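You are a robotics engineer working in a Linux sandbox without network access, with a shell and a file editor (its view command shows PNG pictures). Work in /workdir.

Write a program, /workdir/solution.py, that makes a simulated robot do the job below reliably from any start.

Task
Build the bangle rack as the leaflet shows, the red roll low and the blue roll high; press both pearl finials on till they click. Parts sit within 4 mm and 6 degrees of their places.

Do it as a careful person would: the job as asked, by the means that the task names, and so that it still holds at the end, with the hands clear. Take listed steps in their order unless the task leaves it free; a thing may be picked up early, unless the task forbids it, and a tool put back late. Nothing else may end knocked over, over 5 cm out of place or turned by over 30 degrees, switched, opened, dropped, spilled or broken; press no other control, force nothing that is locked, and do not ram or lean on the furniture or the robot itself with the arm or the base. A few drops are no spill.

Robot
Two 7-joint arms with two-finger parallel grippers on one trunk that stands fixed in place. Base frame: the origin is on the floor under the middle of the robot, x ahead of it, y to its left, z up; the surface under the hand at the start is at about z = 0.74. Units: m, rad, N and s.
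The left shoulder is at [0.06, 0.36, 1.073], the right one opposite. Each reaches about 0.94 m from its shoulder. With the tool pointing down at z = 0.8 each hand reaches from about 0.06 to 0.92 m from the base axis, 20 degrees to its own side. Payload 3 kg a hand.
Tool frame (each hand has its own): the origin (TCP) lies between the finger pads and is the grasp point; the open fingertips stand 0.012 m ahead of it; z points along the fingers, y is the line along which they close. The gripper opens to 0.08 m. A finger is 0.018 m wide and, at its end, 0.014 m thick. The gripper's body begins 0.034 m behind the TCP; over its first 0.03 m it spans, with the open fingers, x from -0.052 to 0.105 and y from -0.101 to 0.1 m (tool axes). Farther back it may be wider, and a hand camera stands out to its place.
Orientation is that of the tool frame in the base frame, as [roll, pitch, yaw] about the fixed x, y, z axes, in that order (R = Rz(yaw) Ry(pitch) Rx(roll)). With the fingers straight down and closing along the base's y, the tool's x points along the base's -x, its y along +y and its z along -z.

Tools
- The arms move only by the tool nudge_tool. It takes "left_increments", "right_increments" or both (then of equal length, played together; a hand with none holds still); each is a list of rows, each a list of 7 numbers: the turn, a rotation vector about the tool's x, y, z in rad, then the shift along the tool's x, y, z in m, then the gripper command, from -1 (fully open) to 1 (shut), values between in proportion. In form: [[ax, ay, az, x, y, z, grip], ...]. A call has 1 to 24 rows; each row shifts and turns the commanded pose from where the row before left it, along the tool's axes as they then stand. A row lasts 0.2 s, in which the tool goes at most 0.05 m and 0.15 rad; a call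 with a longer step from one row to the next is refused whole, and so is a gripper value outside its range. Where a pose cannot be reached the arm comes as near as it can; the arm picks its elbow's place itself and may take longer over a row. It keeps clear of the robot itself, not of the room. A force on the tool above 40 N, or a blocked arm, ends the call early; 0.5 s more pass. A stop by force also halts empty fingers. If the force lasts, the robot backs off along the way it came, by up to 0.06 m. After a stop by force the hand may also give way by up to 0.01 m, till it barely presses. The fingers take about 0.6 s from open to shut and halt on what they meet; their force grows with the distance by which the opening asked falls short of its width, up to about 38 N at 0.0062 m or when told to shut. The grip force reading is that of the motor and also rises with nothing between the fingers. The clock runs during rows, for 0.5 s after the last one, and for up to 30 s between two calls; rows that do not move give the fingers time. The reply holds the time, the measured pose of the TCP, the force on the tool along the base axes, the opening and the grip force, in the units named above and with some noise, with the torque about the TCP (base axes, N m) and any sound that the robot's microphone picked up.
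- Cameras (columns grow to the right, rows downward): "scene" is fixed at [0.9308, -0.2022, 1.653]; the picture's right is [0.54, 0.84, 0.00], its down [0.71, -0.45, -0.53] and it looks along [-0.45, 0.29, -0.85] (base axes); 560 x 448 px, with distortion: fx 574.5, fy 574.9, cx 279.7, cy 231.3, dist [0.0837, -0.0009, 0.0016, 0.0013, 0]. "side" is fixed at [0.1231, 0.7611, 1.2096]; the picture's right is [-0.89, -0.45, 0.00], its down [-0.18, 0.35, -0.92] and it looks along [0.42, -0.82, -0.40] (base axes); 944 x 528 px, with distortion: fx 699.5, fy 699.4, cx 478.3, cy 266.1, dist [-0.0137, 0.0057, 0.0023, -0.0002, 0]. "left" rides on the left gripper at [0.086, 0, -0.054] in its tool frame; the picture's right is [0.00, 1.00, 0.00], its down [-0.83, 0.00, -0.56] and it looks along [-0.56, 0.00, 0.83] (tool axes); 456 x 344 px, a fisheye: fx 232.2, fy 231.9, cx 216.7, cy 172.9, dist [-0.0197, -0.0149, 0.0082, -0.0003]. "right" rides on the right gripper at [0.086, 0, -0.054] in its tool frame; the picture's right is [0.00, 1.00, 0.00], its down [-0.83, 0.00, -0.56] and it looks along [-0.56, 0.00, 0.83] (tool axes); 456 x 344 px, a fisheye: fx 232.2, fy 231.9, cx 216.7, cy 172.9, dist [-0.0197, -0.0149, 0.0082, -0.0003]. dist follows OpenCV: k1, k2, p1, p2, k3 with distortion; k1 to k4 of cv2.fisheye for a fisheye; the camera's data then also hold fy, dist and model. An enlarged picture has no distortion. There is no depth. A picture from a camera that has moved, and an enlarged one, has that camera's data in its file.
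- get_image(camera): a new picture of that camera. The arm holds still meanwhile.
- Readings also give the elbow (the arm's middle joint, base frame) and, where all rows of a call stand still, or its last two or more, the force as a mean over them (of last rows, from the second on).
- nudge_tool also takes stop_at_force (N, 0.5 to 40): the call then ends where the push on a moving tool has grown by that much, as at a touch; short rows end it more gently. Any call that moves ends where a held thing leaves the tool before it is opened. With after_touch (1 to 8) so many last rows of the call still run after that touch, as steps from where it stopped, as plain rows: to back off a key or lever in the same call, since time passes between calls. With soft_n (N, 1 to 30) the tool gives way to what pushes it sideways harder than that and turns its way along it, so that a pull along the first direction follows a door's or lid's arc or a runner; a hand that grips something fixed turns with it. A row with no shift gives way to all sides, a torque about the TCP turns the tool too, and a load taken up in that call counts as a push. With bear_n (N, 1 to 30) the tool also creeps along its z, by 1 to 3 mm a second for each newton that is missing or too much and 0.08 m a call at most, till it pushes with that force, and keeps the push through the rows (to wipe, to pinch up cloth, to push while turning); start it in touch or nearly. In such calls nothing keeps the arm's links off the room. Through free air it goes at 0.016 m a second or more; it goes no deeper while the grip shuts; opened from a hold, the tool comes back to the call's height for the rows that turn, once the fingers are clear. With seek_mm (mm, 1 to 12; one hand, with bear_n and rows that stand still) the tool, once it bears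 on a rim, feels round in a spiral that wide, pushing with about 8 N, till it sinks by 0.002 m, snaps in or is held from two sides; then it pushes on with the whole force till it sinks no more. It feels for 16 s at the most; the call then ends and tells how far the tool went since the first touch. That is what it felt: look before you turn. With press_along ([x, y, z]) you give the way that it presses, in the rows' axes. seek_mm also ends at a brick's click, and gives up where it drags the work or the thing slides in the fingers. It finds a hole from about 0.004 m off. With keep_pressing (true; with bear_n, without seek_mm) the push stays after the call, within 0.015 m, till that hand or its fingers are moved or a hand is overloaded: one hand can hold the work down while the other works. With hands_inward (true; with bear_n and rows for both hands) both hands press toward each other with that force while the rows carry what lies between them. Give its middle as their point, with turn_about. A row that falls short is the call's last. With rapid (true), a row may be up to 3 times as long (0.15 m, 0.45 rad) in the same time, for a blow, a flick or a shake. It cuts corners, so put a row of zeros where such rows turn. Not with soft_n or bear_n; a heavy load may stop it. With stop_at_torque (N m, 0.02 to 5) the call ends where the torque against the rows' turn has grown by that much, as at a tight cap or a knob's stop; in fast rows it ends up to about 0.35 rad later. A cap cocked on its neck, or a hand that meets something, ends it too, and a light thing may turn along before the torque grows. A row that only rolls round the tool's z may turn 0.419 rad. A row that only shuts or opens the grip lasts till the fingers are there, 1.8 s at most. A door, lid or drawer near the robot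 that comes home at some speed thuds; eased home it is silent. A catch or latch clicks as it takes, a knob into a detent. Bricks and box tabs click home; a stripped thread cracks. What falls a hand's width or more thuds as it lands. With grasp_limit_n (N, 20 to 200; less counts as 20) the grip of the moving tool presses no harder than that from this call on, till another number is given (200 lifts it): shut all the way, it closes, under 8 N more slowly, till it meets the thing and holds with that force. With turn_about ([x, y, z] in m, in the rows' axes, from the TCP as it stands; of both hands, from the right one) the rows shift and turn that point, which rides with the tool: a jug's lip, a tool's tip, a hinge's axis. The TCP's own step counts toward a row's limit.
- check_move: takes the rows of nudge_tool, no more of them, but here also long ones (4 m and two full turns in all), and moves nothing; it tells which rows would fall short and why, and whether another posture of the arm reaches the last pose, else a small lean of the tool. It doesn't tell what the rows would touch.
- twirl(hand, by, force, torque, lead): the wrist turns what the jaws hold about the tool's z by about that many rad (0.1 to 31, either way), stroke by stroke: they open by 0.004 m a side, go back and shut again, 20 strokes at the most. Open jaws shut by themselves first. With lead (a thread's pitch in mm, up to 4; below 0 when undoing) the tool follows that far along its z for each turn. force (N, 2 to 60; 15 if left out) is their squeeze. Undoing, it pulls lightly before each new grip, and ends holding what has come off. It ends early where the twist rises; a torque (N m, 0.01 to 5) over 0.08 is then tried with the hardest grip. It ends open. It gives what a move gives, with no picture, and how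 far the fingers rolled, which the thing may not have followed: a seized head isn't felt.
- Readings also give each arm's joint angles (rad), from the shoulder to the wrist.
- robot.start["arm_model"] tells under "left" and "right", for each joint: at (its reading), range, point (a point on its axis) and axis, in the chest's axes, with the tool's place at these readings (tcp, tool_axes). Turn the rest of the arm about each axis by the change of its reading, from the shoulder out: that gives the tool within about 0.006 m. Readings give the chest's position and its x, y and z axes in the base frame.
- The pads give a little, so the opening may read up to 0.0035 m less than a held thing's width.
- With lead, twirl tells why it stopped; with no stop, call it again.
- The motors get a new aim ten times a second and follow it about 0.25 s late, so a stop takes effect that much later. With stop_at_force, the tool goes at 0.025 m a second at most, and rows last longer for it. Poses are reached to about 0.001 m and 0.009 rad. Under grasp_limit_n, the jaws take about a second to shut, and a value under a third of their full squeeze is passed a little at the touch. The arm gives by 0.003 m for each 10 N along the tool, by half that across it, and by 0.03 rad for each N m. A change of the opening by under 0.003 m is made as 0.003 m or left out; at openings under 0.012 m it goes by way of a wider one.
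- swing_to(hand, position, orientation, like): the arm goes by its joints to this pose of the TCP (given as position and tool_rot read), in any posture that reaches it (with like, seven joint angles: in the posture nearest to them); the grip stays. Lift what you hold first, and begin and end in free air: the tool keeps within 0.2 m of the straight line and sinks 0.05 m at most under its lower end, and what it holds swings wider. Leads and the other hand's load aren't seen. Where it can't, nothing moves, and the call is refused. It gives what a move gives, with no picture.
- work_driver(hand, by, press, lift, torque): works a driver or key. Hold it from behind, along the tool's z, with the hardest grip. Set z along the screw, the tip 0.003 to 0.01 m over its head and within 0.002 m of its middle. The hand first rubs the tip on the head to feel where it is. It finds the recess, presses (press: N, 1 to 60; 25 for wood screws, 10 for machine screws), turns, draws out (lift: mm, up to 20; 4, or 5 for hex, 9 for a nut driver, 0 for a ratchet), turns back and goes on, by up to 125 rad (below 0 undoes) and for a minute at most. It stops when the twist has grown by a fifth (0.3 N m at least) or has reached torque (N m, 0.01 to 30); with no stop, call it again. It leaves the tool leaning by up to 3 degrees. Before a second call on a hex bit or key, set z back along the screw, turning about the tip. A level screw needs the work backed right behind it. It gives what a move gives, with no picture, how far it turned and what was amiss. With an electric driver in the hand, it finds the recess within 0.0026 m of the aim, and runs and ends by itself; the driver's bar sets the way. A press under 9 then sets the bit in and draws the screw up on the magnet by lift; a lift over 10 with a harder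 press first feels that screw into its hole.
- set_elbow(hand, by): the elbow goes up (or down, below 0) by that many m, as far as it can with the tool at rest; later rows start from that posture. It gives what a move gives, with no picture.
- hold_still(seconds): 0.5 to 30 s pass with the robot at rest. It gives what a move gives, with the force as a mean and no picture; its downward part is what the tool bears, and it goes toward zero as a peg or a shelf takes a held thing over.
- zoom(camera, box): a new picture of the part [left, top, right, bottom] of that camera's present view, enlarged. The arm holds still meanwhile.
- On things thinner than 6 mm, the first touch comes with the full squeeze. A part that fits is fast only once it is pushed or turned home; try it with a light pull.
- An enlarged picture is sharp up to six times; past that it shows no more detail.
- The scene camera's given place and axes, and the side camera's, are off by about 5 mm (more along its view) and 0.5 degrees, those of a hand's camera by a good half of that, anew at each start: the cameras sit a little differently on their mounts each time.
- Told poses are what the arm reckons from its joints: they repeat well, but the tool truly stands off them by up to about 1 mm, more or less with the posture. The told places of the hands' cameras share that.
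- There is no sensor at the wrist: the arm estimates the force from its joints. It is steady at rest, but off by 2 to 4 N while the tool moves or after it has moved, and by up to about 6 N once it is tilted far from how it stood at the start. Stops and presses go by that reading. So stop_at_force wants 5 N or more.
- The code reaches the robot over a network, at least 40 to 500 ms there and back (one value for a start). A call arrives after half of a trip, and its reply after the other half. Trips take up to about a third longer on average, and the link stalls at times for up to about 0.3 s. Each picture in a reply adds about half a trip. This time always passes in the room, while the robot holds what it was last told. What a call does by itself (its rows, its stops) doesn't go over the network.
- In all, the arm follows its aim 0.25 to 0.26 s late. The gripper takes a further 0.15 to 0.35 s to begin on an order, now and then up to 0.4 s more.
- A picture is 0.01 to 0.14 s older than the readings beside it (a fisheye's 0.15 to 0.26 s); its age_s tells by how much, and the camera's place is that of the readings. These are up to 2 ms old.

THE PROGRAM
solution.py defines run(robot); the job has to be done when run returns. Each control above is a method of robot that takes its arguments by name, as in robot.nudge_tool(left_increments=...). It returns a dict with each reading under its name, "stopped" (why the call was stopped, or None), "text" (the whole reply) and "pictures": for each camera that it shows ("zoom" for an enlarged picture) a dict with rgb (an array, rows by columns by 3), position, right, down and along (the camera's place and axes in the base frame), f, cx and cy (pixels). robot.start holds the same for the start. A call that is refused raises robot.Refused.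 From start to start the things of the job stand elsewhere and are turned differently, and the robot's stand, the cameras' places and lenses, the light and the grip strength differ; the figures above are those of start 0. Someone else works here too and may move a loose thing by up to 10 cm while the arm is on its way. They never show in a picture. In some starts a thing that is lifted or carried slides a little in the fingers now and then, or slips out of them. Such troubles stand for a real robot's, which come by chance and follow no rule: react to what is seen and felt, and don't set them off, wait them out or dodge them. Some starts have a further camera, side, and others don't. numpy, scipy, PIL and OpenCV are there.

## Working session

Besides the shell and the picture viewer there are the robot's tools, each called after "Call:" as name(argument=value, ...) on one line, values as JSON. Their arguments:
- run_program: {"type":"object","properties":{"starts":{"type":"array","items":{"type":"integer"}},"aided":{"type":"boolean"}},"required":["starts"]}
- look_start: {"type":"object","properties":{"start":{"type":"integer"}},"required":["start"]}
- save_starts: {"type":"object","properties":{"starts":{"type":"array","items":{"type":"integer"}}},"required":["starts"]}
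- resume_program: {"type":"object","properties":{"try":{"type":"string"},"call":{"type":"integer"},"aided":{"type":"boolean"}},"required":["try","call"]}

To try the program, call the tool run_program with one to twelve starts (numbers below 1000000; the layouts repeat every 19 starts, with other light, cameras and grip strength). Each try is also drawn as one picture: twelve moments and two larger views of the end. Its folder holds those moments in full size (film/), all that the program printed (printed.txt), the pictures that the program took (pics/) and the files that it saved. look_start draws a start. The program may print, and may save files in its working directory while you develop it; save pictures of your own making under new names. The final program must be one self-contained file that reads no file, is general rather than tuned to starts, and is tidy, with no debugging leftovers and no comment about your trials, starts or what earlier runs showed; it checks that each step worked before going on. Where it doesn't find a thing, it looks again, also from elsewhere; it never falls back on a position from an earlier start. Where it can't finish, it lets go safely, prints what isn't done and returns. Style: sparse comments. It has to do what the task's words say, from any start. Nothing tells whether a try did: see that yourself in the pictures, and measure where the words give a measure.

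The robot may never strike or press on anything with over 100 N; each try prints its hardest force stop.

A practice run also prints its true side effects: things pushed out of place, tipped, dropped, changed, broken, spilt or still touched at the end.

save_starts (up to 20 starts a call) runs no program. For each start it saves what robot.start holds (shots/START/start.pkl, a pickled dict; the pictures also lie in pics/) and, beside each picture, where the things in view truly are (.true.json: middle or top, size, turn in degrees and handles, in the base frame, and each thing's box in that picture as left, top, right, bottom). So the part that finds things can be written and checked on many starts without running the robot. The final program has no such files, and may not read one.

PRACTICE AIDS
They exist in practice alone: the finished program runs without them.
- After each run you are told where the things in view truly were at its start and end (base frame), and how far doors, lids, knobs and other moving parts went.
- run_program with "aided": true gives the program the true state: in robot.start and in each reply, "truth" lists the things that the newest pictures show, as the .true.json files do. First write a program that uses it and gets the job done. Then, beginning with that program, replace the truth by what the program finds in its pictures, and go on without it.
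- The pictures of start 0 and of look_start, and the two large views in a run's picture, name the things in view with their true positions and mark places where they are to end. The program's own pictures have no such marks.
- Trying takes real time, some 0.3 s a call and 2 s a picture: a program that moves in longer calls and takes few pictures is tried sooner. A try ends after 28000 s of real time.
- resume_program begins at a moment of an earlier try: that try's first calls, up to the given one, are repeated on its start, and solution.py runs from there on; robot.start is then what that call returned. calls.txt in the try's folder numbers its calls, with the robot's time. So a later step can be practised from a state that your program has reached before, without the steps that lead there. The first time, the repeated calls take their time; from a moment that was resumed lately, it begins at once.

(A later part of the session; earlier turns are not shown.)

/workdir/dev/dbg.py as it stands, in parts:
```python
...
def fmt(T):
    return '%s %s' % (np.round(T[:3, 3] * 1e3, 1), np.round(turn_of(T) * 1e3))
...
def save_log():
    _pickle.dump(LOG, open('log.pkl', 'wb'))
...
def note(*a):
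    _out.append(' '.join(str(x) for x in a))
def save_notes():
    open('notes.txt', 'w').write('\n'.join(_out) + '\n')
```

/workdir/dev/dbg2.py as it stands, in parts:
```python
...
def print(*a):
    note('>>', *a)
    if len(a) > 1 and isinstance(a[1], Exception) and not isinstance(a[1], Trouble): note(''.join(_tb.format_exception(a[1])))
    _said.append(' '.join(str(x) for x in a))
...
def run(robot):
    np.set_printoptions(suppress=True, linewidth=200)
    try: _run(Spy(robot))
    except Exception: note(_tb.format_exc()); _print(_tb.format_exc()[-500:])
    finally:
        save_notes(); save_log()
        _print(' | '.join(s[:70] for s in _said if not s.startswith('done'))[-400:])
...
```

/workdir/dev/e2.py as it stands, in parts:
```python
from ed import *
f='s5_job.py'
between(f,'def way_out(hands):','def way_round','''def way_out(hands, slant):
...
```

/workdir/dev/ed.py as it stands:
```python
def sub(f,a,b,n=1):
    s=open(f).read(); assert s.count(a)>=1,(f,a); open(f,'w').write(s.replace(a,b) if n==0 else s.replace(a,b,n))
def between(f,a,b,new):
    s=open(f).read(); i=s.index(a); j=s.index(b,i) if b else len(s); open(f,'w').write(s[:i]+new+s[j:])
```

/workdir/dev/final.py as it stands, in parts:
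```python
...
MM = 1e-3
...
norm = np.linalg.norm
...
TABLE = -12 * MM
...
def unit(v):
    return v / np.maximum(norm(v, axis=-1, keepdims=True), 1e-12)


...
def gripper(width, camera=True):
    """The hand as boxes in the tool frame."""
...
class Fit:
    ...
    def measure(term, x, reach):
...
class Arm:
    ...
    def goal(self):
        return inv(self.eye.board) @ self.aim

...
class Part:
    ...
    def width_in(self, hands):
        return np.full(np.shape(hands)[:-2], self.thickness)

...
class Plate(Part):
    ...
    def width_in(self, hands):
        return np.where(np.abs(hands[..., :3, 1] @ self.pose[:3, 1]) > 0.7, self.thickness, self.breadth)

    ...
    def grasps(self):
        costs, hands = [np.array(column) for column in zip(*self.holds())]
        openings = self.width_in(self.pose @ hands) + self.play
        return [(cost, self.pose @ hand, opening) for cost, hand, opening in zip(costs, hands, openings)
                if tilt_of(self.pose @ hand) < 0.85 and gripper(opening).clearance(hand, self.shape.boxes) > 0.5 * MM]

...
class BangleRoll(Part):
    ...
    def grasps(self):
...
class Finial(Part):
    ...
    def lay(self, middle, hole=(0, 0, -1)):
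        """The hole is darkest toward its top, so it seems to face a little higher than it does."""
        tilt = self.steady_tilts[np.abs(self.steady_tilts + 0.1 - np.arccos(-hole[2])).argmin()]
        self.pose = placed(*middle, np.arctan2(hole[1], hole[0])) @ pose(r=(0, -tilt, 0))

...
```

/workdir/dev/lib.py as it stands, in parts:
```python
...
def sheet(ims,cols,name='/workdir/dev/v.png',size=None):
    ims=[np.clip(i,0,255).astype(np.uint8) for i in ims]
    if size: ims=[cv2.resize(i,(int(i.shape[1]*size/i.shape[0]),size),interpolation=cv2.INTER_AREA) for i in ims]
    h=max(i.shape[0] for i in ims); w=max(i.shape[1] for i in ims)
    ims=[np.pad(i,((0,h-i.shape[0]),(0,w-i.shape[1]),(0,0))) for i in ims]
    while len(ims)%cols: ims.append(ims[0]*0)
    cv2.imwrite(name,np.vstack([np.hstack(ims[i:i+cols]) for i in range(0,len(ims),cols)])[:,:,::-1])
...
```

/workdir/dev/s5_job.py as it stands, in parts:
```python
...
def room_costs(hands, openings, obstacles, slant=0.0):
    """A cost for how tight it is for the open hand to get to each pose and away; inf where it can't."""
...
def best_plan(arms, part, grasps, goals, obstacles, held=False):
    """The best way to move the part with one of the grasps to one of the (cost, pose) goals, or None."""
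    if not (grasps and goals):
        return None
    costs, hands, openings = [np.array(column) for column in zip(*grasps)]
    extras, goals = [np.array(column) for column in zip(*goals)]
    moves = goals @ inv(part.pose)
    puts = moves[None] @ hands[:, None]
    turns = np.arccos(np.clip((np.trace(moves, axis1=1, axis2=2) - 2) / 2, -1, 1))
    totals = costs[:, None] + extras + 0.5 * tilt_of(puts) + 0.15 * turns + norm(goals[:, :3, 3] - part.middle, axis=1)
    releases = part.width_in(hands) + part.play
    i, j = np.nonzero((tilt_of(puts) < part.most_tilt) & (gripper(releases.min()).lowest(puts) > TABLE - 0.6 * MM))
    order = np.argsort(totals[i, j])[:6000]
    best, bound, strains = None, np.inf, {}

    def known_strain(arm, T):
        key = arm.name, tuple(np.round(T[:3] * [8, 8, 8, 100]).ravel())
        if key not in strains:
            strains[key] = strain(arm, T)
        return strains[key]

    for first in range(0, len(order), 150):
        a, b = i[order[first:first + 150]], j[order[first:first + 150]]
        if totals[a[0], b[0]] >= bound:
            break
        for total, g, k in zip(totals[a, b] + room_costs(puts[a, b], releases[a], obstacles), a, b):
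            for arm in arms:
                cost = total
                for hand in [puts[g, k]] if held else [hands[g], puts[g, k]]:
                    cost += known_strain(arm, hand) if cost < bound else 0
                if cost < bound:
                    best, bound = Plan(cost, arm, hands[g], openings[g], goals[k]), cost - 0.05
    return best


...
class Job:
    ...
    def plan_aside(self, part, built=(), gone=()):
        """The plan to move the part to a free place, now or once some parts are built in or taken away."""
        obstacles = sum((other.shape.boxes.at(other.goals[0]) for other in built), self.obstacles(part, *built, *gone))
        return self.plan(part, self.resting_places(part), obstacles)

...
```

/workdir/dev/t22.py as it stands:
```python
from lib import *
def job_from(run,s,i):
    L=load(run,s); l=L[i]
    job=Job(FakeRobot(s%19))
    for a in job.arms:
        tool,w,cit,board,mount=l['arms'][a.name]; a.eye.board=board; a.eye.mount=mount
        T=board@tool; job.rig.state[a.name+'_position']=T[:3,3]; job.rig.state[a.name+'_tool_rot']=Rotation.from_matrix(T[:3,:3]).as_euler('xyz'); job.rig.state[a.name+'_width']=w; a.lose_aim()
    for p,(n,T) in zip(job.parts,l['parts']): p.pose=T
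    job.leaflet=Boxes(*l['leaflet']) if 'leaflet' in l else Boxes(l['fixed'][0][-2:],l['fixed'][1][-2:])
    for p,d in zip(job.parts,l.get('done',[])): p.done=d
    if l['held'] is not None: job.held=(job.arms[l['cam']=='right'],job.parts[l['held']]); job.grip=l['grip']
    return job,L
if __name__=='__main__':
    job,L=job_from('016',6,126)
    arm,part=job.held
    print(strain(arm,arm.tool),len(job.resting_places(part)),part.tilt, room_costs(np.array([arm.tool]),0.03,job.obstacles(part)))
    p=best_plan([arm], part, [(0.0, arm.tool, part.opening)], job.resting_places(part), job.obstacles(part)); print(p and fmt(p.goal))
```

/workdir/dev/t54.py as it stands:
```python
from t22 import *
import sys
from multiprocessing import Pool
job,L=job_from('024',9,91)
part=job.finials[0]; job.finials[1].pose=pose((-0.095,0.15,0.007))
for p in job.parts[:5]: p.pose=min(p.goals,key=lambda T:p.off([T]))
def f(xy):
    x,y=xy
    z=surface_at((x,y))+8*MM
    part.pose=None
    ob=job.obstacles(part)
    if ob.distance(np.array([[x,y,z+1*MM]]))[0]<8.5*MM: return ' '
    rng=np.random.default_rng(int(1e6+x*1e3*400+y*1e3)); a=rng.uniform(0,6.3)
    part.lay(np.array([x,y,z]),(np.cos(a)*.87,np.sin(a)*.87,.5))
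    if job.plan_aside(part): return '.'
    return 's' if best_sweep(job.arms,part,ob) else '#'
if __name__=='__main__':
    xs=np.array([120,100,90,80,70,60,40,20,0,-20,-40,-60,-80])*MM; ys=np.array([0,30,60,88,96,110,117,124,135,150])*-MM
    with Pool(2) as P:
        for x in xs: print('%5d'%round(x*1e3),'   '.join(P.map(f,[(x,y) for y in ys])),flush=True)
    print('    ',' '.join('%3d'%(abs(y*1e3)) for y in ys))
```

Call:
run_program(starts=[0,1,3,4,5,8,9,10,11,12,16,18], aided=true)

```text
start 0: the program ran to its end; ended at 694 s after 439 calls; force stops 0; side effects: none; picture: runs/025_start0/film.png
truly, at the start (base frame, m): rack end middle [0.583, 0.19, 0.822], turned -90.0 degrees; rack end middle [0.573, -0.11, 0.822], turned 90.0 degrees; tie rail middle [0.428, 0.04, 0.766], turned -90.0 degrees; bangle roll middle [0.508, 0.275, 0.771], turned -15.0 degrees; bangle roll middle [0.541, -0.255, 0.765], turned -95.0 degrees; pearl finial middle [0.387, 0.033, 0.748], turned 174.0 degrees; pearl finial middle [0.403, -0.006, 0.76], turned -99.0 degrees; rack plinth middle [0.538, 0.04, 0.763], turned -90.0 degrees; grey work board middle [0.538, 0.04, 0.755], turned -90.0 degrees; bangle rack leaflet middle [0.843, 0.131, 0.873], turned -89.0 degrees
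truly, at the end (base frame, m): rack end middle [0.543, 0.115, 0.826], turned -90.0 degrees; rack end middle [0.543, -0.035, 0.827], turned -90.0 degrees; tie rail middle [0.539, 0.04, 0.855], turned -90.0 degrees; bangle roll middle [0.496, 0.041, 0.839], turned -90.0 degrees; bangle roll middle [0.58, 0.041, 0.879], turned -90.0 degrees; pearl finial middle [0.598, 0.115, 0.897], turned -160.0 degrees; pearl finial middle [0.598, -0.035, 0.897], turned 174.0 degrees
trouble: FORCED DROP finial f0.54 at [ -33. -146.  123.] | trouble: FORCED DROP finial f0.91 at [ 57.  93. 192.] | the rack is built

start 1: the program did not end by itself; ended at 621 s after 369 calls; force stops 0; side effects: none; picture: runs/025_start1/film.png
truly, at the start (base frame, m): rack end middle [0.583, 0.19, 0.822], turned -90.0 degrees; rack end middle [0.573, -0.11, 0.822], turned 90.0 degrees; tie rail middle [0.428, 0.04, 0.766], turned -90.0 degrees; bangle roll middle [0.523, 0.307, 0.767], turned 7.0 degrees; bangle roll middle [0.528, -0.17, 0.767], turned -13.0 degrees; pearl finial middle [0.664, 0.236, 0.76], turned -129.0 degrees; pearl finial middle [0.36, 0.125, 0.749], turned 56.0 degrees; bangle rack leaflet middle [0.804, 0.103, 0.873], turned -88.0 degrees; rack plinth middle [0.538, 0.04, 0.763], turned -90.0 degrees; grey work board middle [0.538, 0.04, 0.755], turned -90.0 degrees
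truly, at the end (base frame, m): rack end middle [0.543, 0.115, 0.826], turned -90.0 degrees; rack end middle [0.543, -0.035, 0.826], turned -90.0 degrees; tie rail middle [0.539, 0.041, 0.855], turned -90.0 degrees; bangle roll middle [0.496, 0.041, 0.839], turned -90.0 degrees; bangle roll middle [0.581, 0.04, 0.879], turned -90.0 degrees; pearl finial middle [0.589, 0.43, 0.748], turned 134.0 degrees; pearl finial middle [0.36, 0.125, 0.749], turned 56.0 degrees; bangle rack leaflet middle [0.804, 0.103, 0.873], turned -88.0 degrees; rack plinth middle [0.538, 0.04, 0.763], turned -90.0 degrees; grey work board middle [0.538, 0.04, 0.755], turned -90.0 degrees; thin bangle middle [0.658, 0.72, 0.757], turned -90.0 degrees; bangle rest middle [0.658, 0.72, 0.748], turned -90.0 degrees; thin bangle middle [0.756, 0.72, 0.757], turned -90.0 degrees

start 3: the program ran to its end; ended at 720 s after 479 calls; force stops 0; side effects: none; picture: runs/025_start3/film.png
truly, at the start (base frame, m): rack end middle [0.583, 0.09, 0.822], turned -90.0 degrees; rack end middle [0.573, -0.21, 0.822], turned 90.0 degrees; tie rail middle [0.428, -0.06, 0.766], turned -90.0 degrees; bangle roll middle [0.443, 0.2, 0.767], turned -123.0 degrees; bangle roll middle [0.558, -0.295, 0.77], turned 0.0 degrees; pearl finial middle [0.421, 0.07, 0.76], turned -61.0 degrees; pearl finial middle [0.542, -0.338, 0.76], turned -60.0 degrees; rack plinth middle [0.538, -0.06, 0.763], turned -90.0 degrees; grey work board middle [0.538, -0.06, 0.755], turned -90.0 degrees
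truly, at the end (base frame, m): rack end middle [0.543, 0.015, 0.826], turned -90.0 degrees; rack end middle [0.543, -0.134, 0.827], turned -90.0 degrees; tie rail middle [0.538, -0.06, 0.855], turned -90.0 degrees; bangle roll middle [0.496, -0.06, 0.839], turned -90.0 degrees; bangle roll middle [0.581, -0.058, 0.879], turned 90.0 degrees; pearl finial middle [0.598, 0.015, 0.897], turned -65.0 degrees; pearl finial middle [0.598, -0.134, 0.897], turned -59.0 degrees
trouble: FORCED DROP finial f0.70 at [ 59. 150. 146.] | trouble: FORCED DROP finial f0.55 at [  60. -150.  123.] | the rack is built

start 4: the program ran to its end; ended at 2316 s after 1335 calls; force stops 0; side effects: none; picture: runs/025_start4/film.png
truly, at the start (base frame, m): rack end middle [0.483, 0.19, 0.822], turned -90.0 degrees; rack end middle [0.473, -0.11, 0.822], turned 90.0 degrees; tie rail middle [0.328, 0.04, 0.766], turned -90.0 degrees; bangle roll middle [0.533, 0.44, 0.755], turned 169.0 degrees; bangle roll middle [0.474, -0.246, 0.766], turned 70.0 degrees; pearl finial middle [0.324, 0.259, 0.76], turned 107.0 degrees; pearl finial middle [0.344, -0.083, 0.76], turned 69.0 degrees; bangle rack leaflet middle [0.718, -0.032, 0.873], turned -87.0 degrees; rack plinth middle [0.438, 0.04, 0.763], turned -90.0 degrees; grey work board middle [0.438, 0.04, 0.755], turned -90.0 degrees
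truly, at the end (base frame, m): rack end middle [0.443, 0.115, 0.826], turned -90.0 degrees; rack end middle [0.443, -0.035, 0.826], turned -90.0 degrees; tie rail middle [0.438, 0.04, 0.855], turned -90.0 degrees; bangle roll middle [0.396, 0.04, 0.839], turned 90.0 degrees; bangle roll middle [0.48, 0.039, 0.879], turned 90.0 degrees; pearl finial middle [0.498, 0.115, 0.897], turned 60.0 degrees; pearl finial middle [0.498, -0.035, 0.898], turned 104.0 degrees
trouble: FORCED DROP finial f0.65 at [ 60. 150. 134.] | trouble: FORCED DROP finial f0.94 at [ 61. -77. 194.] | trouble: the finial is not to be found | trouble: the finial is not to be found | trouble: the finial is not to be found | trouble: the finial is not to be found | trouble: the finial is not to be found | stopped: gave up after 6 tries | not done: finial

start 5: the program ran to its end; ended at 1381 s after 929 calls; force stops 0; side effects: none; picture: runs/025_start5/film.png
truly, at the start (base frame, m): rack end middle [0.533, 0.14, 0.822], turned -90.0 degrees; rack end middle [0.523, -0.16, 0.822], turned 90.0 degrees; tie rail middle [0.378, -0.01, 0.766], turned -90.0 degrees; bangle roll middle [0.508, 0.225, 0.77], turned 0.0 degrees; bangle roll middle [0.48, -0.302, 0.765], turned -104.0 degrees; pearl finial middle [0.489, 0.171, 0.76], turned -12.0 degrees; pearl finial middle [0.602, -0.062, 0.76], turned -116.0 degrees; bangle rack leaflet middle [0.779, -0.084, 0.873], turned -80.0 degrees; rack plinth middle [0.488, -0.01, 0.763], turned -90.0 degrees; grey work board middle [0.488, -0.01, 0.755], turned -90.0 degrees
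truly, at the end (base frame, m): rack end middle [0.493, 0.065, 0.826], turned -90.0 degrees; rack end middle [0.494, -0.085, 0.826], turned -90.0 degrees; tie rail middle [0.488, -0.01, 0.855], turned -90.0 degrees; bangle roll middle [0.446, -0.01, 0.839], turned -90.0 degrees; bangle roll middle [0.53, -0.01, 0.879], turned -90.0 degrees; pearl finial middle [0.548, 0.065, 0.897], turned -67.0 degrees; pearl finial middle [0.549, -0.085, 0.897], turned -65.0 degrees
trouble: FORCED DROP finial f0.58 at [  60. -150.  123.] | trouble: FORCED DROP finial f0.83 at [ 60. 126. 191.] | the rack is built

start 8: the program ran to its end; ended at 1931 s after 1308 calls; force stops 0; side effects: none; picture: runs/025_start8/film.png
truly, at the start (base frame, m): rack end middle [0.683, 0.09, 0.822], turned -90.0 degrees; rack end middle [0.673, -0.21, 0.822], turned 90.0 degrees; tie rail middle [0.528, -0.06, 0.766], turned -90.0 degrees; bangle roll middle [0.517, 0.37, 0.755], turned -153.0 degrees; bangle roll middle [0.523, -0.324, 0.767], turned 76.0 degrees; pearl finial middle [0.5, -0.044, 0.76], turned 39.0 degrees; pearl finial middle [0.765, -0.252, 0.76], turned 128.0 degrees; rack plinth middle [0.638, -0.06, 0.763], turned -90.0 degrees; grey work board middle [0.638, -0.06, 0.755], turned -90.0 degrees
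truly, at the end (base frame, m): rack end middle [0.643, 0.015, 0.826], turned -90.0 degrees; rack end middle [0.643, -0.135, 0.826], turned -90.0 degrees; tie rail middle [0.638, -0.06, 0.855], turned -90.0 degrees; bangle roll middle [0.596, -0.06, 0.839], turned -90.0 degrees; bangle roll middle [0.68, -0.06, 0.879], turned 90.0 degrees; pearl finial middle [0.5, -0.044, 0.76], turned 39.0 degrees; pearl finial middle [0.698, -0.135, 0.898], turned 131.0 degrees
trouble: the red roll is not seen where it lay | trouble: FORCED DROP finial f0.90 at [ 59. -75. 192.] | trouble: the finial is not to be found | trouble: the finial is not to be found | trouble: the finial is not to be found | trouble: the finial is not to be found | trouble: the finial is not to be found | stopped: gave up after 6 tries | not done: finial, finial

start 9: the program ran to its end; ended at 697 s after 474 calls; force stops 0; side effects: none; picture: runs/025_start9/film.png
truly, at the start (base frame, m): rack end middle [0.583, 0.19, 0.822], turned -90.0 degrees; rack end middle [0.573, -0.11, 0.822], turned 90.0 degrees; tie rail middle [0.428, 0.04, 0.766], turned -90.0 degrees; bangle roll middle [0.626, 0.418, 0.755], turned -61.0 degrees; bangle roll middle [0.649, 0.036, 0.767], turned -88.0 degrees; pearl finial middle [0.407, -0.092, 0.76], turned -139.0 degrees; pearl finial middle [0.531, -0.177, 0.76], turned 15.0 degrees; rack plinth middle [0.538, 0.04, 0.763], turned -90.0 degrees; grey work board middle [0.538, 0.04, 0.755], turned -90.0 degrees; bangle rack leaflet middle [0.826, 0.091, 0.873], turned -97.0 degrees
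truly, at the end (base frame, m): rack end middle [0.542, 0.115, 0.827], turned -90.0 degrees; rack end middle [0.542, -0.035, 0.826], turned -90.0 degrees; tie rail middle [0.537, 0.04, 0.855], turned -90.0 degrees; bangle roll middle [0.495, 0.04, 0.839], turned -90.0 degrees; bangle roll middle [0.58, 0.041, 0.879], turned -90.0 degrees; pearl finial middle [0.597, 0.114, 0.897], turned -123.0 degrees; pearl finial middle [0.597, -0.035, 0.897], turned 4.0 degrees
trouble: FORCED DROP finial f0.48 at [  47. -164.  124.] | trouble: FORCED DROP finial f0.51 at [-123.  140.  124.] | the rack is built

start 10: the program ran to its end; ended at 1083 s after 594 calls; force stops 0; side effects: none; picture: runs/025_start10/film.png
truly, at the start (base frame, m): rack end middle [0.633, 0.09, 0.822], turned -90.0 degrees; rack end middle [0.623, -0.21, 0.822], turned 90.0 degrees; tie rail middle [0.478, -0.06, 0.766], turned -90.0 degrees; bangle roll middle [0.596, 0.193, 0.767], turned 137.0 degrees; bangle roll middle [0.519, -0.309, 0.767], turned -25.0 degrees; pearl finial middle [0.449, 0.133, 0.76], turned 142.0 degrees; pearl finial middle [0.463, -0.182, 0.76], turned 50.0 degrees; rack plinth middle [0.588, -0.06, 0.763], turned -90.0 degrees; grey work board middle [0.588, -0.06, 0.755], turned -90.0 degrees; bangle rack leaflet middle [0.897, -0.072, 0.873], turned -88.0 degrees
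truly, at the end (base frame, m): rack end middle [0.593, 0.015, 0.827], turned -90.0 degrees; rack end middle [0.594, -0.135, 0.826], turned -90.0 degrees; tie rail middle [0.588, -0.06, 0.855], turned -90.0 degrees; bangle roll middle [0.546, -0.06, 0.839], turned 90.0 degrees; bangle roll middle [0.63, -0.06, 0.879], turned -90.0 degrees; pearl finial middle [0.648, 0.014, 0.897], turned 96.0 degrees; pearl finial middle [0.649, -0.134, 0.897], turned 12.0 degrees
trouble: FORCED DROP finial f0.50 at [  14. -142.  124.] | trouble: the finial does not go into its place | trouble: FORCED DROP finial f0.53 at [ 16. 160. 123.] | the rack is built

start 11: the program ran to its end; ended at 1995 s after 1348 calls; force stops 0; side effects: none; picture: runs/025_start11/film.png
truly, at the start (base frame, m): rack end middle [0.533, 0.14, 0.822], turned -90.0 degrees; rack end middle [0.523, -0.16, 0.822], turned 90.0 degrees; tie rail middle [0.378, -0.01, 0.766], turned -90.0 degrees; bangle roll middle [0.555, 0.171, 0.767], turned 0.0 degrees; bangle roll middle [0.607, -0.02, 0.767], turned 87.0 degrees; pearl finial middle [0.491, 0.296, 0.748], turned 59.0 degrees; pearl finial middle [0.431, -0.184, 0.76], turned -152.0 degrees; rack plinth middle [0.488, -0.01, 0.763], turned -90.0 degrees; grey work board middle [0.488, -0.01, 0.755], turned -90.0 degrees; bangle rack leaflet middle [0.801, 0.027, 0.873], turned -84.0 degrees
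truly, at the end (base frame, m): rack end middle [0.493, 0.065, 0.826], turned -90.0 degrees; rack end middle [0.493, -0.085, 0.826], turned -90.0 degrees; tie rail middle [0.488, -0.01, 0.855], turned -90.0 degrees; bangle roll middle [0.446, -0.012, 0.839], turned -90.0 degrees; bangle roll middle [0.53, -0.011, 0.879], turned 90.0 degrees; pearl finial middle [0.548, 0.065, 0.898], turned 9.0 degrees; pearl finial middle [0.548, -0.085, 0.897], turned -158.0 degrees
trouble: FORCED DROP finial f0.82 at [  60. -125.  192.] | trouble: FORCED DROP finial f0.96 at [ 61.  76. 192.] | trouble: the finial is not to be found | trouble: the finial is not to be found | trouble: the finial is not to be found | trouble: the finial is not to be found | trouble: the finial is not to be found | stopped: gave up after 6 tries | not done: finial

start 12: the program ran to its end; ended at 1263 s after 783 calls; force stops 0; side effects: none; picture: runs/025_start12/film.png
truly, at the start (base frame, m): rack end middle [0.483, 0.19, 0.822], turned -90.0 degrees; rack end middle [0.473, -0.11, 0.822], turned 90.0 degrees; tie rail middle [0.328, 0.04, 0.766], turned -90.0 degrees; bangle roll middle [0.476, 0.242, 0.767], turned -175.0 degrees; bangle roll middle [0.485, -0.149, 0.767], turned 169.0 degrees; pearl finial middle [0.541, 0.077, 0.76], turned 31.0 degrees; pearl finial middle [0.244, -0.124, 0.748], turned 98.0 degrees; bangle rack leaflet middle [0.714, -0.011, 0.873], turned -84.0 degrees; rack plinth middle [0.438, 0.04, 0.763], turned -90.0 degrees; grey work board middle [0.438, 0.04, 0.755], turned -90.0 degrees
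truly, at the end (base frame, m): rack end middle [0.443, 0.115, 0.826], turned -90.0 degrees; rack end middle [0.443, -0.035, 0.827], turned -90.0 degrees; tie rail middle [0.438, 0.041, 0.855], turned -90.0 degrees; bangle roll middle [0.397, 0.041, 0.839], turned 90.0 degrees; bangle roll middle [0.481, 0.038, 0.879], turned 90.0 degrees; pearl finial middle [0.498, 0.115, 0.897], turned -81.0 degrees; pearl finial middle [0.498, -0.034, 0.897], turned -159.0 degrees
trouble: the left hand was stopped: stopped in row 21 (left hand): the | trouble: the left hand was stopped: stopped in row 24 (left hand): the | trouble: FORCED DROP finial f0.76 at [ 60. 150. 193.] | trouble: FORCED DROP finial f0.71 at [  60. -150.  144.] | trouble: the right hand was stopped: stopped in row 20 (right hand): t | the rack is built

start 16: the program ran to its end; ended at 806 s after 519 calls; force stops 0; side effects: none; picture: runs/025_start16/film.png
truly, at the start (base frame, m): rack end middle [0.583, 0.19, 0.822], turned -90.0 degrees; rack end middle [0.573, -0.11, 0.822], turned 90.0 degrees; tie rail middle [0.428, 0.04, 0.766], turned -90.0 degrees; bangle roll middle [0.568, 0.267, 0.771], turned -169.0 degrees; bangle roll middle [0.466, -0.229, 0.767], turned 160.0 degrees; pearl finial middle [0.546, 0.331, 0.748], turned -104.0 degrees; pearl finial middle [0.605, 0.164, 0.76], turned -94.0 degrees; rack plinth middle [0.538, 0.04, 0.763], turned -90.0 degrees; grey work board middle [0.538, 0.04, 0.755], turned -90.0 degrees; bangle rack leaflet middle [0.84, 0.095, 0.873], turned -93.0 degrees
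truly, at the end (base frame, m): rack end middle [0.543, 0.115, 0.827], turned -90.0 degrees; rack end middle [0.543, -0.034, 0.827], turned -90.0 degrees; tie rail middle [0.538, 0.04, 0.855], turned -90.0 degrees; bangle roll middle [0.496, 0.041, 0.839], turned 90.0 degrees; bangle roll middle [0.58, 0.041, 0.879], turned 90.0 degrees; pearl finial middle [0.598, -0.033, 0.897], turned -52.0 degrees; pearl finial middle [0.598, 0.115, 0.897], turned -129.0 degrees
trouble: the fingers did not close on the finial | trouble: FORCED DROP finial f0.67 at [ 60. 150. 168.] | trouble: FORCED DROP finial f0.58 at [-125. -140.   81.] | the rack is built

start 18: the program ran to its end; ended at 959 s after 656 calls; force stops 0; side effects: none; picture: runs/025_start18/film.png
truly, at the start (base frame, m): rack end middle [0.533, 0.19, 0.822], turned -90.0 degrees; rack end middle [0.523, -0.11, 0.822], turned 90.0 degrees; tie rail middle [0.378, 0.04, 0.766], turned -90.0 degrees; bangle roll middle [0.421, 0.317, 0.767], turned -5.0 degrees; bangle roll middle [0.382, -0.181, 0.767], turned 115.0 degrees; pearl finial middle [0.653, 0.193, 0.748], turned 116.0 degrees; pearl finial middle [0.424, 0.226, 0.76], turned 80.0 degrees; bangle rack leaflet middle [0.759, -0.032, 0.873], turned -89.0 degrees; rack plinth middle [0.488, 0.04, 0.763], turned -90.0 degrees; grey work board middle [0.488, 0.04, 0.755], turned -90.0 degrees
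truly, at the end (base frame, m): rack end middle [0.493, 0.115, 0.826], turned -90.0 degrees; rack end middle [0.493, -0.035, 0.826], turned -90.0 degrees; tie rail middle [0.488, 0.04, 0.855], turned -90.0 degrees; bangle roll middle [0.447, 0.04, 0.839], turned -90.0 degrees; bangle roll middle [0.53, 0.041, 0.879], turned 90.0 degrees; pearl finial middle [0.548, -0.034, 0.897], turned -29.0 degrees; pearl finial middle [0.548, 0.115, 0.897], turned -65.0 degrees
trouble: FORCED DROP finial f0.66 at [ 60. 149. 146.] | trouble: FORCED DROP finial f0.76 at [  -9. -146.  121.] | the rack is built
```

```bash
cd /workdir/runs; ls 025_start1; cat 025_start1/printed.txt | tail; tail -5 025_start1/calls.txt | cut -c1-300; ls -la 025_start1/pics | tail -5; free -m
```

```text
calls.txt
film
film.png
pics
printed.txt
solution.py
365 613.2 s nudge_tool
366 617.2 s swing_to
367 619.4 s nudge_tool
368 620.7 s hold_still
369 620.9 s zoom
-rw-r--r-- 1 agent agent 287501 Jan  1  1970 401_zoom.png
-rw-r--r-- 1 agent agent    198 Jan  1  1970 410_zoom.json
-rw-r--r-- 1 agent agent 278928 Jan  1  1970 410_zoom.png
-rw-r--r-- 1 agent agent    197 Jan  1  1970 415_zoom.json
-rw-r--r-- 1 agent agent 278326 Jan  1  1970 415_zoom.png
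               total        used        free      shared  buff/cache   available
Mem:            3984         372        3414          13         436        3611
Swap:              0           0           0
```

```bash
cd /workdir/runs; for s in 10 16; do echo == $s; grep -B14 -A6 -E '>>.*(does not go|did not close)' 025_start$s/notes.txt | cut -c1-220; done; grep -E 'sweep|in_the_way' 025_start*/notes.txt | cut -c1-200
```

```text
== 10
#412 t750 touch True tool [ 61.8 -76.7 160.9] F [2.1 1.  1.1]
#414 t751 check_hold finial L91 sh 1.00 est [ 59.7 -76.  154.2] err [-0.3 -0.  -0.8] yaw 48.0 tilt 46 tool [ 60.3 -77.2 160.9] F [2.9 1.  0. ] w 0.0167 grip [-0.2 -0.1  6.9]
#417 t754 check_hold finial L92 sh 1.00 est [ 59.7 -75.8 165.3] err [-0.3  0.2 -0.7] yaw 48.0 tilt 46 tool [ 60.4 -77.4 172.3] F [ 2.5  0.2 -1.1] w 0.0167 grip [-0.6 -0.2  7.2]
#418 t754 seen_goal L93 sh 0.97 shift [-0.3 -0.4 -0.3]
#422 t762 touch True tool [ 61.4 -77.3 160.7] F [1.4 1.3 1.1]
   #423 nudge_tool ['the right tool went since the first touch: [0.0005, 0.0025, -0.0006]']
#423 t779 seek tool [ 61.6 -74.7 160.3]
#425 t780 check_hold finial L94 sh 1.00 est [ 61.1 -73.6 153.8] err [ 0.1  0.4 -0.2] yaw 49.0 tilt 45 tool [ 61.6 -74.7 160.3] F [0.7 0.4 7.8] w 0.0167 grip [-0.2 -0.1  6.6]
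#430 t786 check_hold finial L95 sh 1.00 est [ 60.5 -73.4 165.3] err [-0.5  0.6 -0.7] yaw 49.0 tilt 45 tool [ 61.2 -75.  172.1] F [ 2.1  1.  -0.9] w 0.0167 grip [-0.6 -0.2  7. ]
#431 t786 seen_goal L96 sh 1.00 shift [ 0.1  0.4 -0.3]
#435 t793 touch True tool [ 61.8 -75.7 160.6] F [ 2.1 -0.4  0.9]
   #436 nudge_tool ['the right tool went since the first touch: [0.0025, -0.0001, 0.0]']
#436 t810 seek tool [ 63.9 -75.3 160.8]
#438 t812 check_hold finial L97 sh 1.00 est [ 63.3 -74.  154.3] err [ 0.3 -0.  -0.7] yaw 48.0 tilt 45 tool [ 63.8 -75.3 160.7] F [0.3 1.3 8.6] w 0.0167 grip [-0.2 -0.1  6.6]
>> trouble: the finial does not go into its place
#444 t818 check_hold finial L98 sh 1.00 est [ 62.5 -74.  185.3] err [-0.5  0.  -1.7] yaw 48.0 tilt 45 tool [ 63.4 -75.9 192.2] F [ 2.6  0.7 -0.6] w 0.0167 grip [-0.9 -0.1  7.2]
#445 t823 bring [  20. -235.    7.] [0. 0. 0.]
#447 t824 check_hold finial L99 sh 1.00 est [  19.2 -234.5   17.6] err [ 0.2  1.5 -1.4] yaw 34.0 tilt 44 tool [  19.8 -237.1   24.6] F [0.8 0.4 0.8] w 0.0167 grip [-1.4 -0.1  7.3]
#449 t828 touch True tool [  20.7 -237.3   15.7] F [2.1 1.  0.8]
#452 t833 recover 
      hole n2 tilt 78 dark 0.467 h 8.5 miss 0.4
== 16
#334 t525 touch False tool [ -71.5 -268.9   13.6] F [ 2.2 -0.4  0.7]
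#338 t529 check_hold blue roll L74 sh 0.91 est [ -71.3 -269.5   44.3] err [ 0.7 -0.5  0.3] yaw 159.0 tilt 11 tool [ -71.6 -269.2   43.2] F [ 2.9  0.1 -0.1] w 0.0271 grip [ 0.4  0.3 -1.1]
#339 t534 bring [ 42.   0. 127.] [   -0.    -0. -1571.]
#341 t535 check_hold blue roll L75 sh 0.91 est [ 41.3   0.6 169. ] err [ 0.3 -0.4  0. ] yaw 90.0 tilt 11 tool [ 41.5   1.  167.9] F [-0.1 -1.3  1.3] w 0.0271 grip [ 0.4  0.2 -1.1]
#342 t535 seen_goal L76 sh 0.80 shift [ 0.1  0.4 -0.1]
#346 t543 touch True tool [ 42.6   0.9 125.8] F [ 3.3 -0.9  0.7]
#348 t544 check_hold blue roll L77 sh 0.89 est [ 42.4   0.6 126.9] err [ 0.4 -0.4 -0.1] yaw 90.0 tilt 11 tool [ 42.6   1.1 126.2] F [ 1.4 -1.1  1.4] w 0.0271 grip [ 0.5  0.2 -0.7]
#358 t560 study True blue roll L79 sh 0.97 est [ 42.3   0.5 127.7] err [ 0.3 -0.5  0.7] yaw 90.0 tilt 11 off 1.1
#358 t560 build blue roll done True
      hole n2 tilt 103 dark 0.000 h 8.5 miss 0.0
#368 t578 study_finial True finial L81 sh -1.00 est [ 68.1 123.8   8.5] err [ 1.1 -0.2  0.5] yaw -94.0 tilt 0 hole 0.0
#368 take finial left c3.04 hand [ 68.1 122.1  18.8  -1.6   0.   -0.3] w0.024 to [-60. 190.] t0
#372 t584 confirm finial L82 sh -1.00 est [ 67.5 124.9   8.5] err [0.5 0.9 0.5] yaw -94.0 tilt 0
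#375 t594 touch False tool [ 67.2 123.   19.1] F [ 1.5  0.9 -0.9] cpu4.7
>> trouble: the fingers did not close on the finial
#379 t599 recover 
#384 t607 study_finial False finial L83 sh -1.00 est [ 67.5 124.9   8.5] err [-41.5   0.9   0.5] yaw -87.0 tilt 0 hole 0.0
      hole n2 tilt 67 dark 0.000 h 8.8 miss 0.0
#395 t622 study_finial True finial L86 sh -1.00 est [109.9 123.    8.8] err [ 0.9 -1.   0.8] yaw -87.0 tilt 0 hole 0.0
#395 t622 spot True finial L86 sh -1.00 est [109.9 123.    8.8] err [ 0.9 -1.   0.8] yaw -87.0 tilt 0
#395 take finial left c0.19 hand [109.9 123.   13.3  -2.4   0.    0. ] w0.034 to [60. 75.] t0
025_start18/notes.txt:#612 t899 sweep True finial L118 sh 0.89 est [  -2.  -172.     8.4] err [ 1.  -3.   0.4] yaw -119.0 tilt 0
025_start5/notes.txt:#464 t693 sweep False finial L93 sh 1.00 est [ 69.3 108.9   9.8] err [ 0.3 -0.1  1.8] yaw 105.0 tilt 143
025_start5/notes.txt:#464 t693 in_the_way ['blue roll', 'red roll', 'tie rail', 'left end'] cpu3.9
```

```bash
cd /workdir/runs; tail -32 025_start1/calls.txt | tr '\n' ';'; ls 025_start1/pics | tail -12; dmesg 2>/dev/null | tail -3; cat /sys/fs/cgroup/memory.events /sys/fs/cgroup/memory.peak /sys/fs/cgroup/memory.max 2>/dev/null; cd ../dev; python3 - <<'EOF'
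import cv2,glob
from lib import *
fs=sorted(glob.glob('/workdir/runs/025_start1/pics/*.png'))[-8:]
print(fs)
sheet([cv2.imread(f)[:,:,::-1] for f in fs],4,size=300)
EOF
```

```text
338 570.7 s nudge_tool;339 572.0 s hold_still;340 572.3 s zoom;341 575.2 s nudge_tool;342 577.9 s swing_to;343 579.8 s nudge_tool;344 581.6 s nudge_tool;345 582.8 s hold_still;346 583.1 s zoom;347 584.3 s nudge_tool;348 587.7 s nudge_tool;349 589.0 s nudge_tool;350 590.2 s nudge_tool;351 591.5 s hold_still;352 591.8 s zoom;353 595.6 s nudge_tool;354 596.8 s hold_still;355 597.1 s zoom;356 599.3 s nudge_tool;357 600.5 s nudge_tool;358 601.8 s nudge_tool;359 603.0 s nudge_tool;360 606.0 s nudge_tool;361 607.8 s nudge_tool;362 609.9 s nudge_tool;363 611.1 s hold_still;364 611.4 s zoom;365 613.2 s nudge_tool;366 617.2 s swing_to;367 619.4 s nudge_tool;368 620.7 s hold_still;369 620.9 s zoom;385_zoom.json
385_zoom.png
391_zoom.json
391_zoom.png
397_zoom.json
397_zoom.png
401_zoom.json
401_zoom.png
410_zoom.json
410_zoom.png
415_zoom.json
415_zoom.png
['/workdir/runs/025_start1/pics/378_left.png', '/workdir/runs/025_start1/pics/382_zoom.png', '/workdir/runs/025_start1/pics/385_zoom.png', '/workdir/runs/025_start1/pics/391_zoom.png', '/workdir/runs/025_start1/pics/397_zoom.png', '/workdir/runs/025_start1/pics/401_zoom.png', '/workdir/runs/025_start1/pics/410_zoom.png', '/workdir/runs/025_start1/pics/415_zoom.png']
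```

View /workdir/dev/v.png

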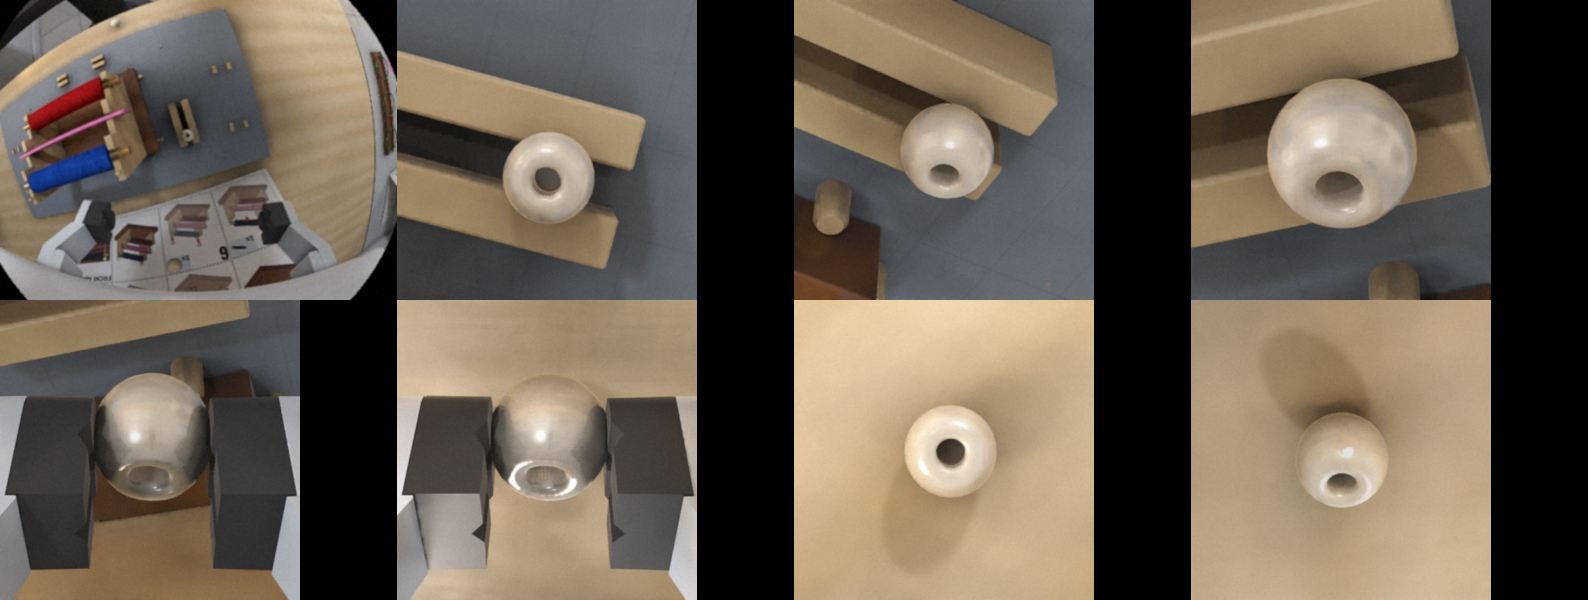

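```bash
cd /workdir/dev; cat > t56.py <<'EOF'
from t54 import *
import resource
for p,h in [((0.05,0.39,-0.003),(0.01,0.0,1.0)),((0.06,0.15,0.025),(0.01,0.0,1.0)),((0.05,0.39,-0.003),(0.6,0.0,0.8))]:
    part.lay(np.array(p),unit(np.array(h))); t=time.process_time()
    pl=job.plan_aside(part)
    print(np.degrees(part.tilt),len(part.grasps()),pl.cost,np.degrees(np.arccos(pl.goal[2,2])),fmt(pl.goal),time.process_time()-t,resource.getrusage(0).ru_maxrss/1e3)
EOF
python3 t56.py
```

```text
180.0 4896 8.658307302616725 143.0 [ 50. 390.  -3.] [-1850. -1850.  -619.] 5.128281109 2101.796
180.0 4896 9.817201742089335 180.0 [ 50. 390.  -3.] [ 2221. -2221.     0.] 0.8412084340000003 2101.796
143.0 1032 7.452717896042194 78.0 [ 50. 390.  -3.] [-1054. -1054. -1301.] 0.7656506179999996 2101.796
```

```bash
cd /workdir/dev; cat > e3.py <<'EOF'
from ed import *
f='s5_job.py'
between(f,'''    puts = moves[None] @ hands[:, None]
''','''    order = np.argsort(totals''','''    releases = part.width_in(hands) + part.play
    body = gripper(releases.min())
    tilts, lows = [np.transpose([measure(move @ hands) for move in moves]) for measure in (tilt_of, body.lowest)]
    turns = np.arccos(np.clip((np.trace(moves, axis1=1, axis2=2) - 2) / 2, -1, 1))
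    totals = costs[:, None] + extras + 0.5 * tilts + 0.15 * turns + norm(goals[:, :3, 3] - part.middle, axis=1)
    i, j = np.nonzero((tilts < part.most_tilt) & (lows > TABLE - 0.6 * MM))
''')
sub(f,'''        for total, g, k in zip(totals[a, b] + room_costs(puts[a, b], releases[a], obstacles), a, b):''','''        puts = moves[b] @ hands[a]
        for total, put, g, k in zip(totals[a, b] + room_costs(puts, releases[a], obstacles), puts, a, b):''')
sub(f,'[puts[g, k]] if held else [hands[g], puts[g, k]]','[put] if held else [hands[g], put]')
sub('dbg2.py',"        save_notes(); save_log()","        import resource; note('maxrss', resource.getrusage(0).ru_maxrss // 1000, 'cpu', round(_time.process_time()))\n        save_notes(); save_log()")
EOF
python3 e3.py; python3 t56.py; cd ../runs;  grep -A32 'FORCED DROP finial f0.50' 025_start10/notes.txt | cut -c1-220
```

```text
180.0 4896 8.658307302616725 143.0 [ 50. 390.  -3.] [-1850. -1850.  -619.] 3.8236860309999994 379.892
180.0 4896 9.817201742089335 180.0 [ 50. 390.  -3.] [ 2221. -2221.     0.] 0.8220061449999996 379.892
143.0 1032 7.452717896042194 78.0 [ 50. 390.  -3.] [-1054. -1054. -1301.] 0.7283835710000002 379.892
>> trouble: FORCED DROP finial f0.50 at [  14. -142.  124.]
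#336 t633 recover 
#344 t644 study_finial False finial L72 sh 0.96 est [  63.5 -142.8   25. ] err [53.5  6.2  0. ] yaw 34.0 tilt 46 hole 0.0
#347 t648 study_finial False finial L73 sh 0.96 est [  33.7 -142.8   25. ] err [23.7  6.2  0. ] yaw 34.0 tilt 46 hole 0.0
#350 t651 study_finial False finial L74 sh 0.96 est [  63.5 -163.3   25. ] err [ 53.5 -14.3   0. ] yaw 34.0 tilt 46 hole 0.0
#350 t651 spot False finial L74 sh 0.96 
#357 t664 study_finial False finial L76 sh 0.96 est [-30.8  21.6  30. ] err [-40.8 170.6   5. ] yaw 34.0 tilt 46 hole 0.0
#360 t666 study_finial False finial L77 sh 0.96 est [-30.8  41.8  30. ] err [ 108.2 -151.2   22. ] yaw 142.0 tilt 0 hole 0.0
#360 t666 spot False finial L77 sh 0.96 
#368 t680 study_finial False finial L79 sh 0.96 est [-30.8 -36.7  30. ] err [-40.8 112.3   5. ] yaw 34.0 tilt 46 hole 0.0
#368 t680 spot False finial L79 sh 0.96 
#372 t686 spot False finial L80 sh 0.96 
      hole n2 tilt 71 dark 0.000 h 25.4 miss 0.2
#383 t704 study_finial True finial L83 sh 0.96 est [  10.7 -148.5   25.4] err [0.7 0.5 0.4] yaw 34.0 tilt 46 hole 0.0
#383 t704 spot True finial L83 sh 0.96 est [  10.7 -148.5   25.4] err [0.7 0.5 0.4] yaw 34.0 tilt 46
#383 take finial right c1.04 hand [  10.9 -149.5   30.9    1.8   -0.    -0.2] w0.034 to [ 60. -75.] t0
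#387 t710 confirm finial L84 sh 0.96 est [   9.8 -149.6   25.4] err [-0.2 -0.6  0.4] yaw 34.0 tilt 46
#390 t721 touch False tool [  10.2 -150.3   31.3] F [ 0.9 -0.4  2.4]
#394 t726 check_hold finial L85 sh 0.95 est [  11.8 -158.1   83.5] err [-0.2  0.9 -0.5] yaw 34.0 tilt 46 tool [  12.2 -159.8   90.5] F [ 1.9  1.4 -1.6] w 0.0167 grip [-0.5 -0.   7.2]
#395 t730 bring [ 60. -75. 144.] [  0.   0. 262.]
#397 t731 check_hold finial L86 sh 1.00 est [ 60.9 -74.8 165.8] err [-0.1  0.2 -1.2] yaw 48.0 tilt 46 tool [ 61.7 -76.5 172.8] F [ 0.7 -0.7  1.2] w 0.0167 grip [-0.6 -0.1  7.3]
#398 t731 seen_goal L87 sh 0.99 shift [-0.1 -0.1 -0.4]
#402 t738 touch True tool [ 61.7 -76.9 160.9] F [ 2.5  0.9 -0.3]
#404 t740 check_hold finial L88 sh 1.00 est [ 61.2 -75.7 154.3] err [ 0.2 -0.7 -0.7] yaw 49.0 tilt 46 tool [ 61.7 -76.9 161. ] F [ 2.3  0.9 -0.3] w 0.0167 grip [-0.2 -0.1  6.9]
#407 t743 check_hold finial L89 sh 1.00 est [ 60.9 -75.1 165.7] err [-0.1 -0.1 -0.3] yaw 49.0 tilt 46 tool [ 61.6 -76.7 172.7] F [ 1.8  1.2 -0.6] w 0.0167 grip [-0.6 -0.2  7.3]
#408 t743 seen_goal L90 sh 0.99 shift [-0.1 -0.  -0.3]
#412 t750 touch True tool [ 61.8 -76.7 160.9] F [2.1 1.  1.1]
#414 t751 check_hold finial L91 sh 1.00 est [ 59.7 -76.  154.2] err [-0.3 -0.  -0.8] yaw 48.0 tilt 46 tool [ 60.3 -77.2 160.9] F [2.9 1.  0. ] w 0.0167 grip [-0.2 -0.1  6.9]
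#417 t754 check_hold finial L92 sh 1.00 est [ 59.7 -75.8 165.3] err [-0.3  0.2 -0.7] yaw 48.0 tilt 46 tool [ 60.4 -77.4 172.3] F [ 2.5  0.2 -1.1] w 0.0167 grip [-0.6 -0.2  7.2]
#418 t754 seen_goal L93 sh 0.97 shift [-0.3 -0.4 -0.3]
#422 t762 touch True tool [ 61.4 -77.3 160.7] F [1.4 1.3 1.1]
   #423 nudge_tool ['the right tool went since the first touch: [0.0005, 0.0025, -0.0006]']
#423 t779 seek tool [ 61.6 -74.7 160.3]
```

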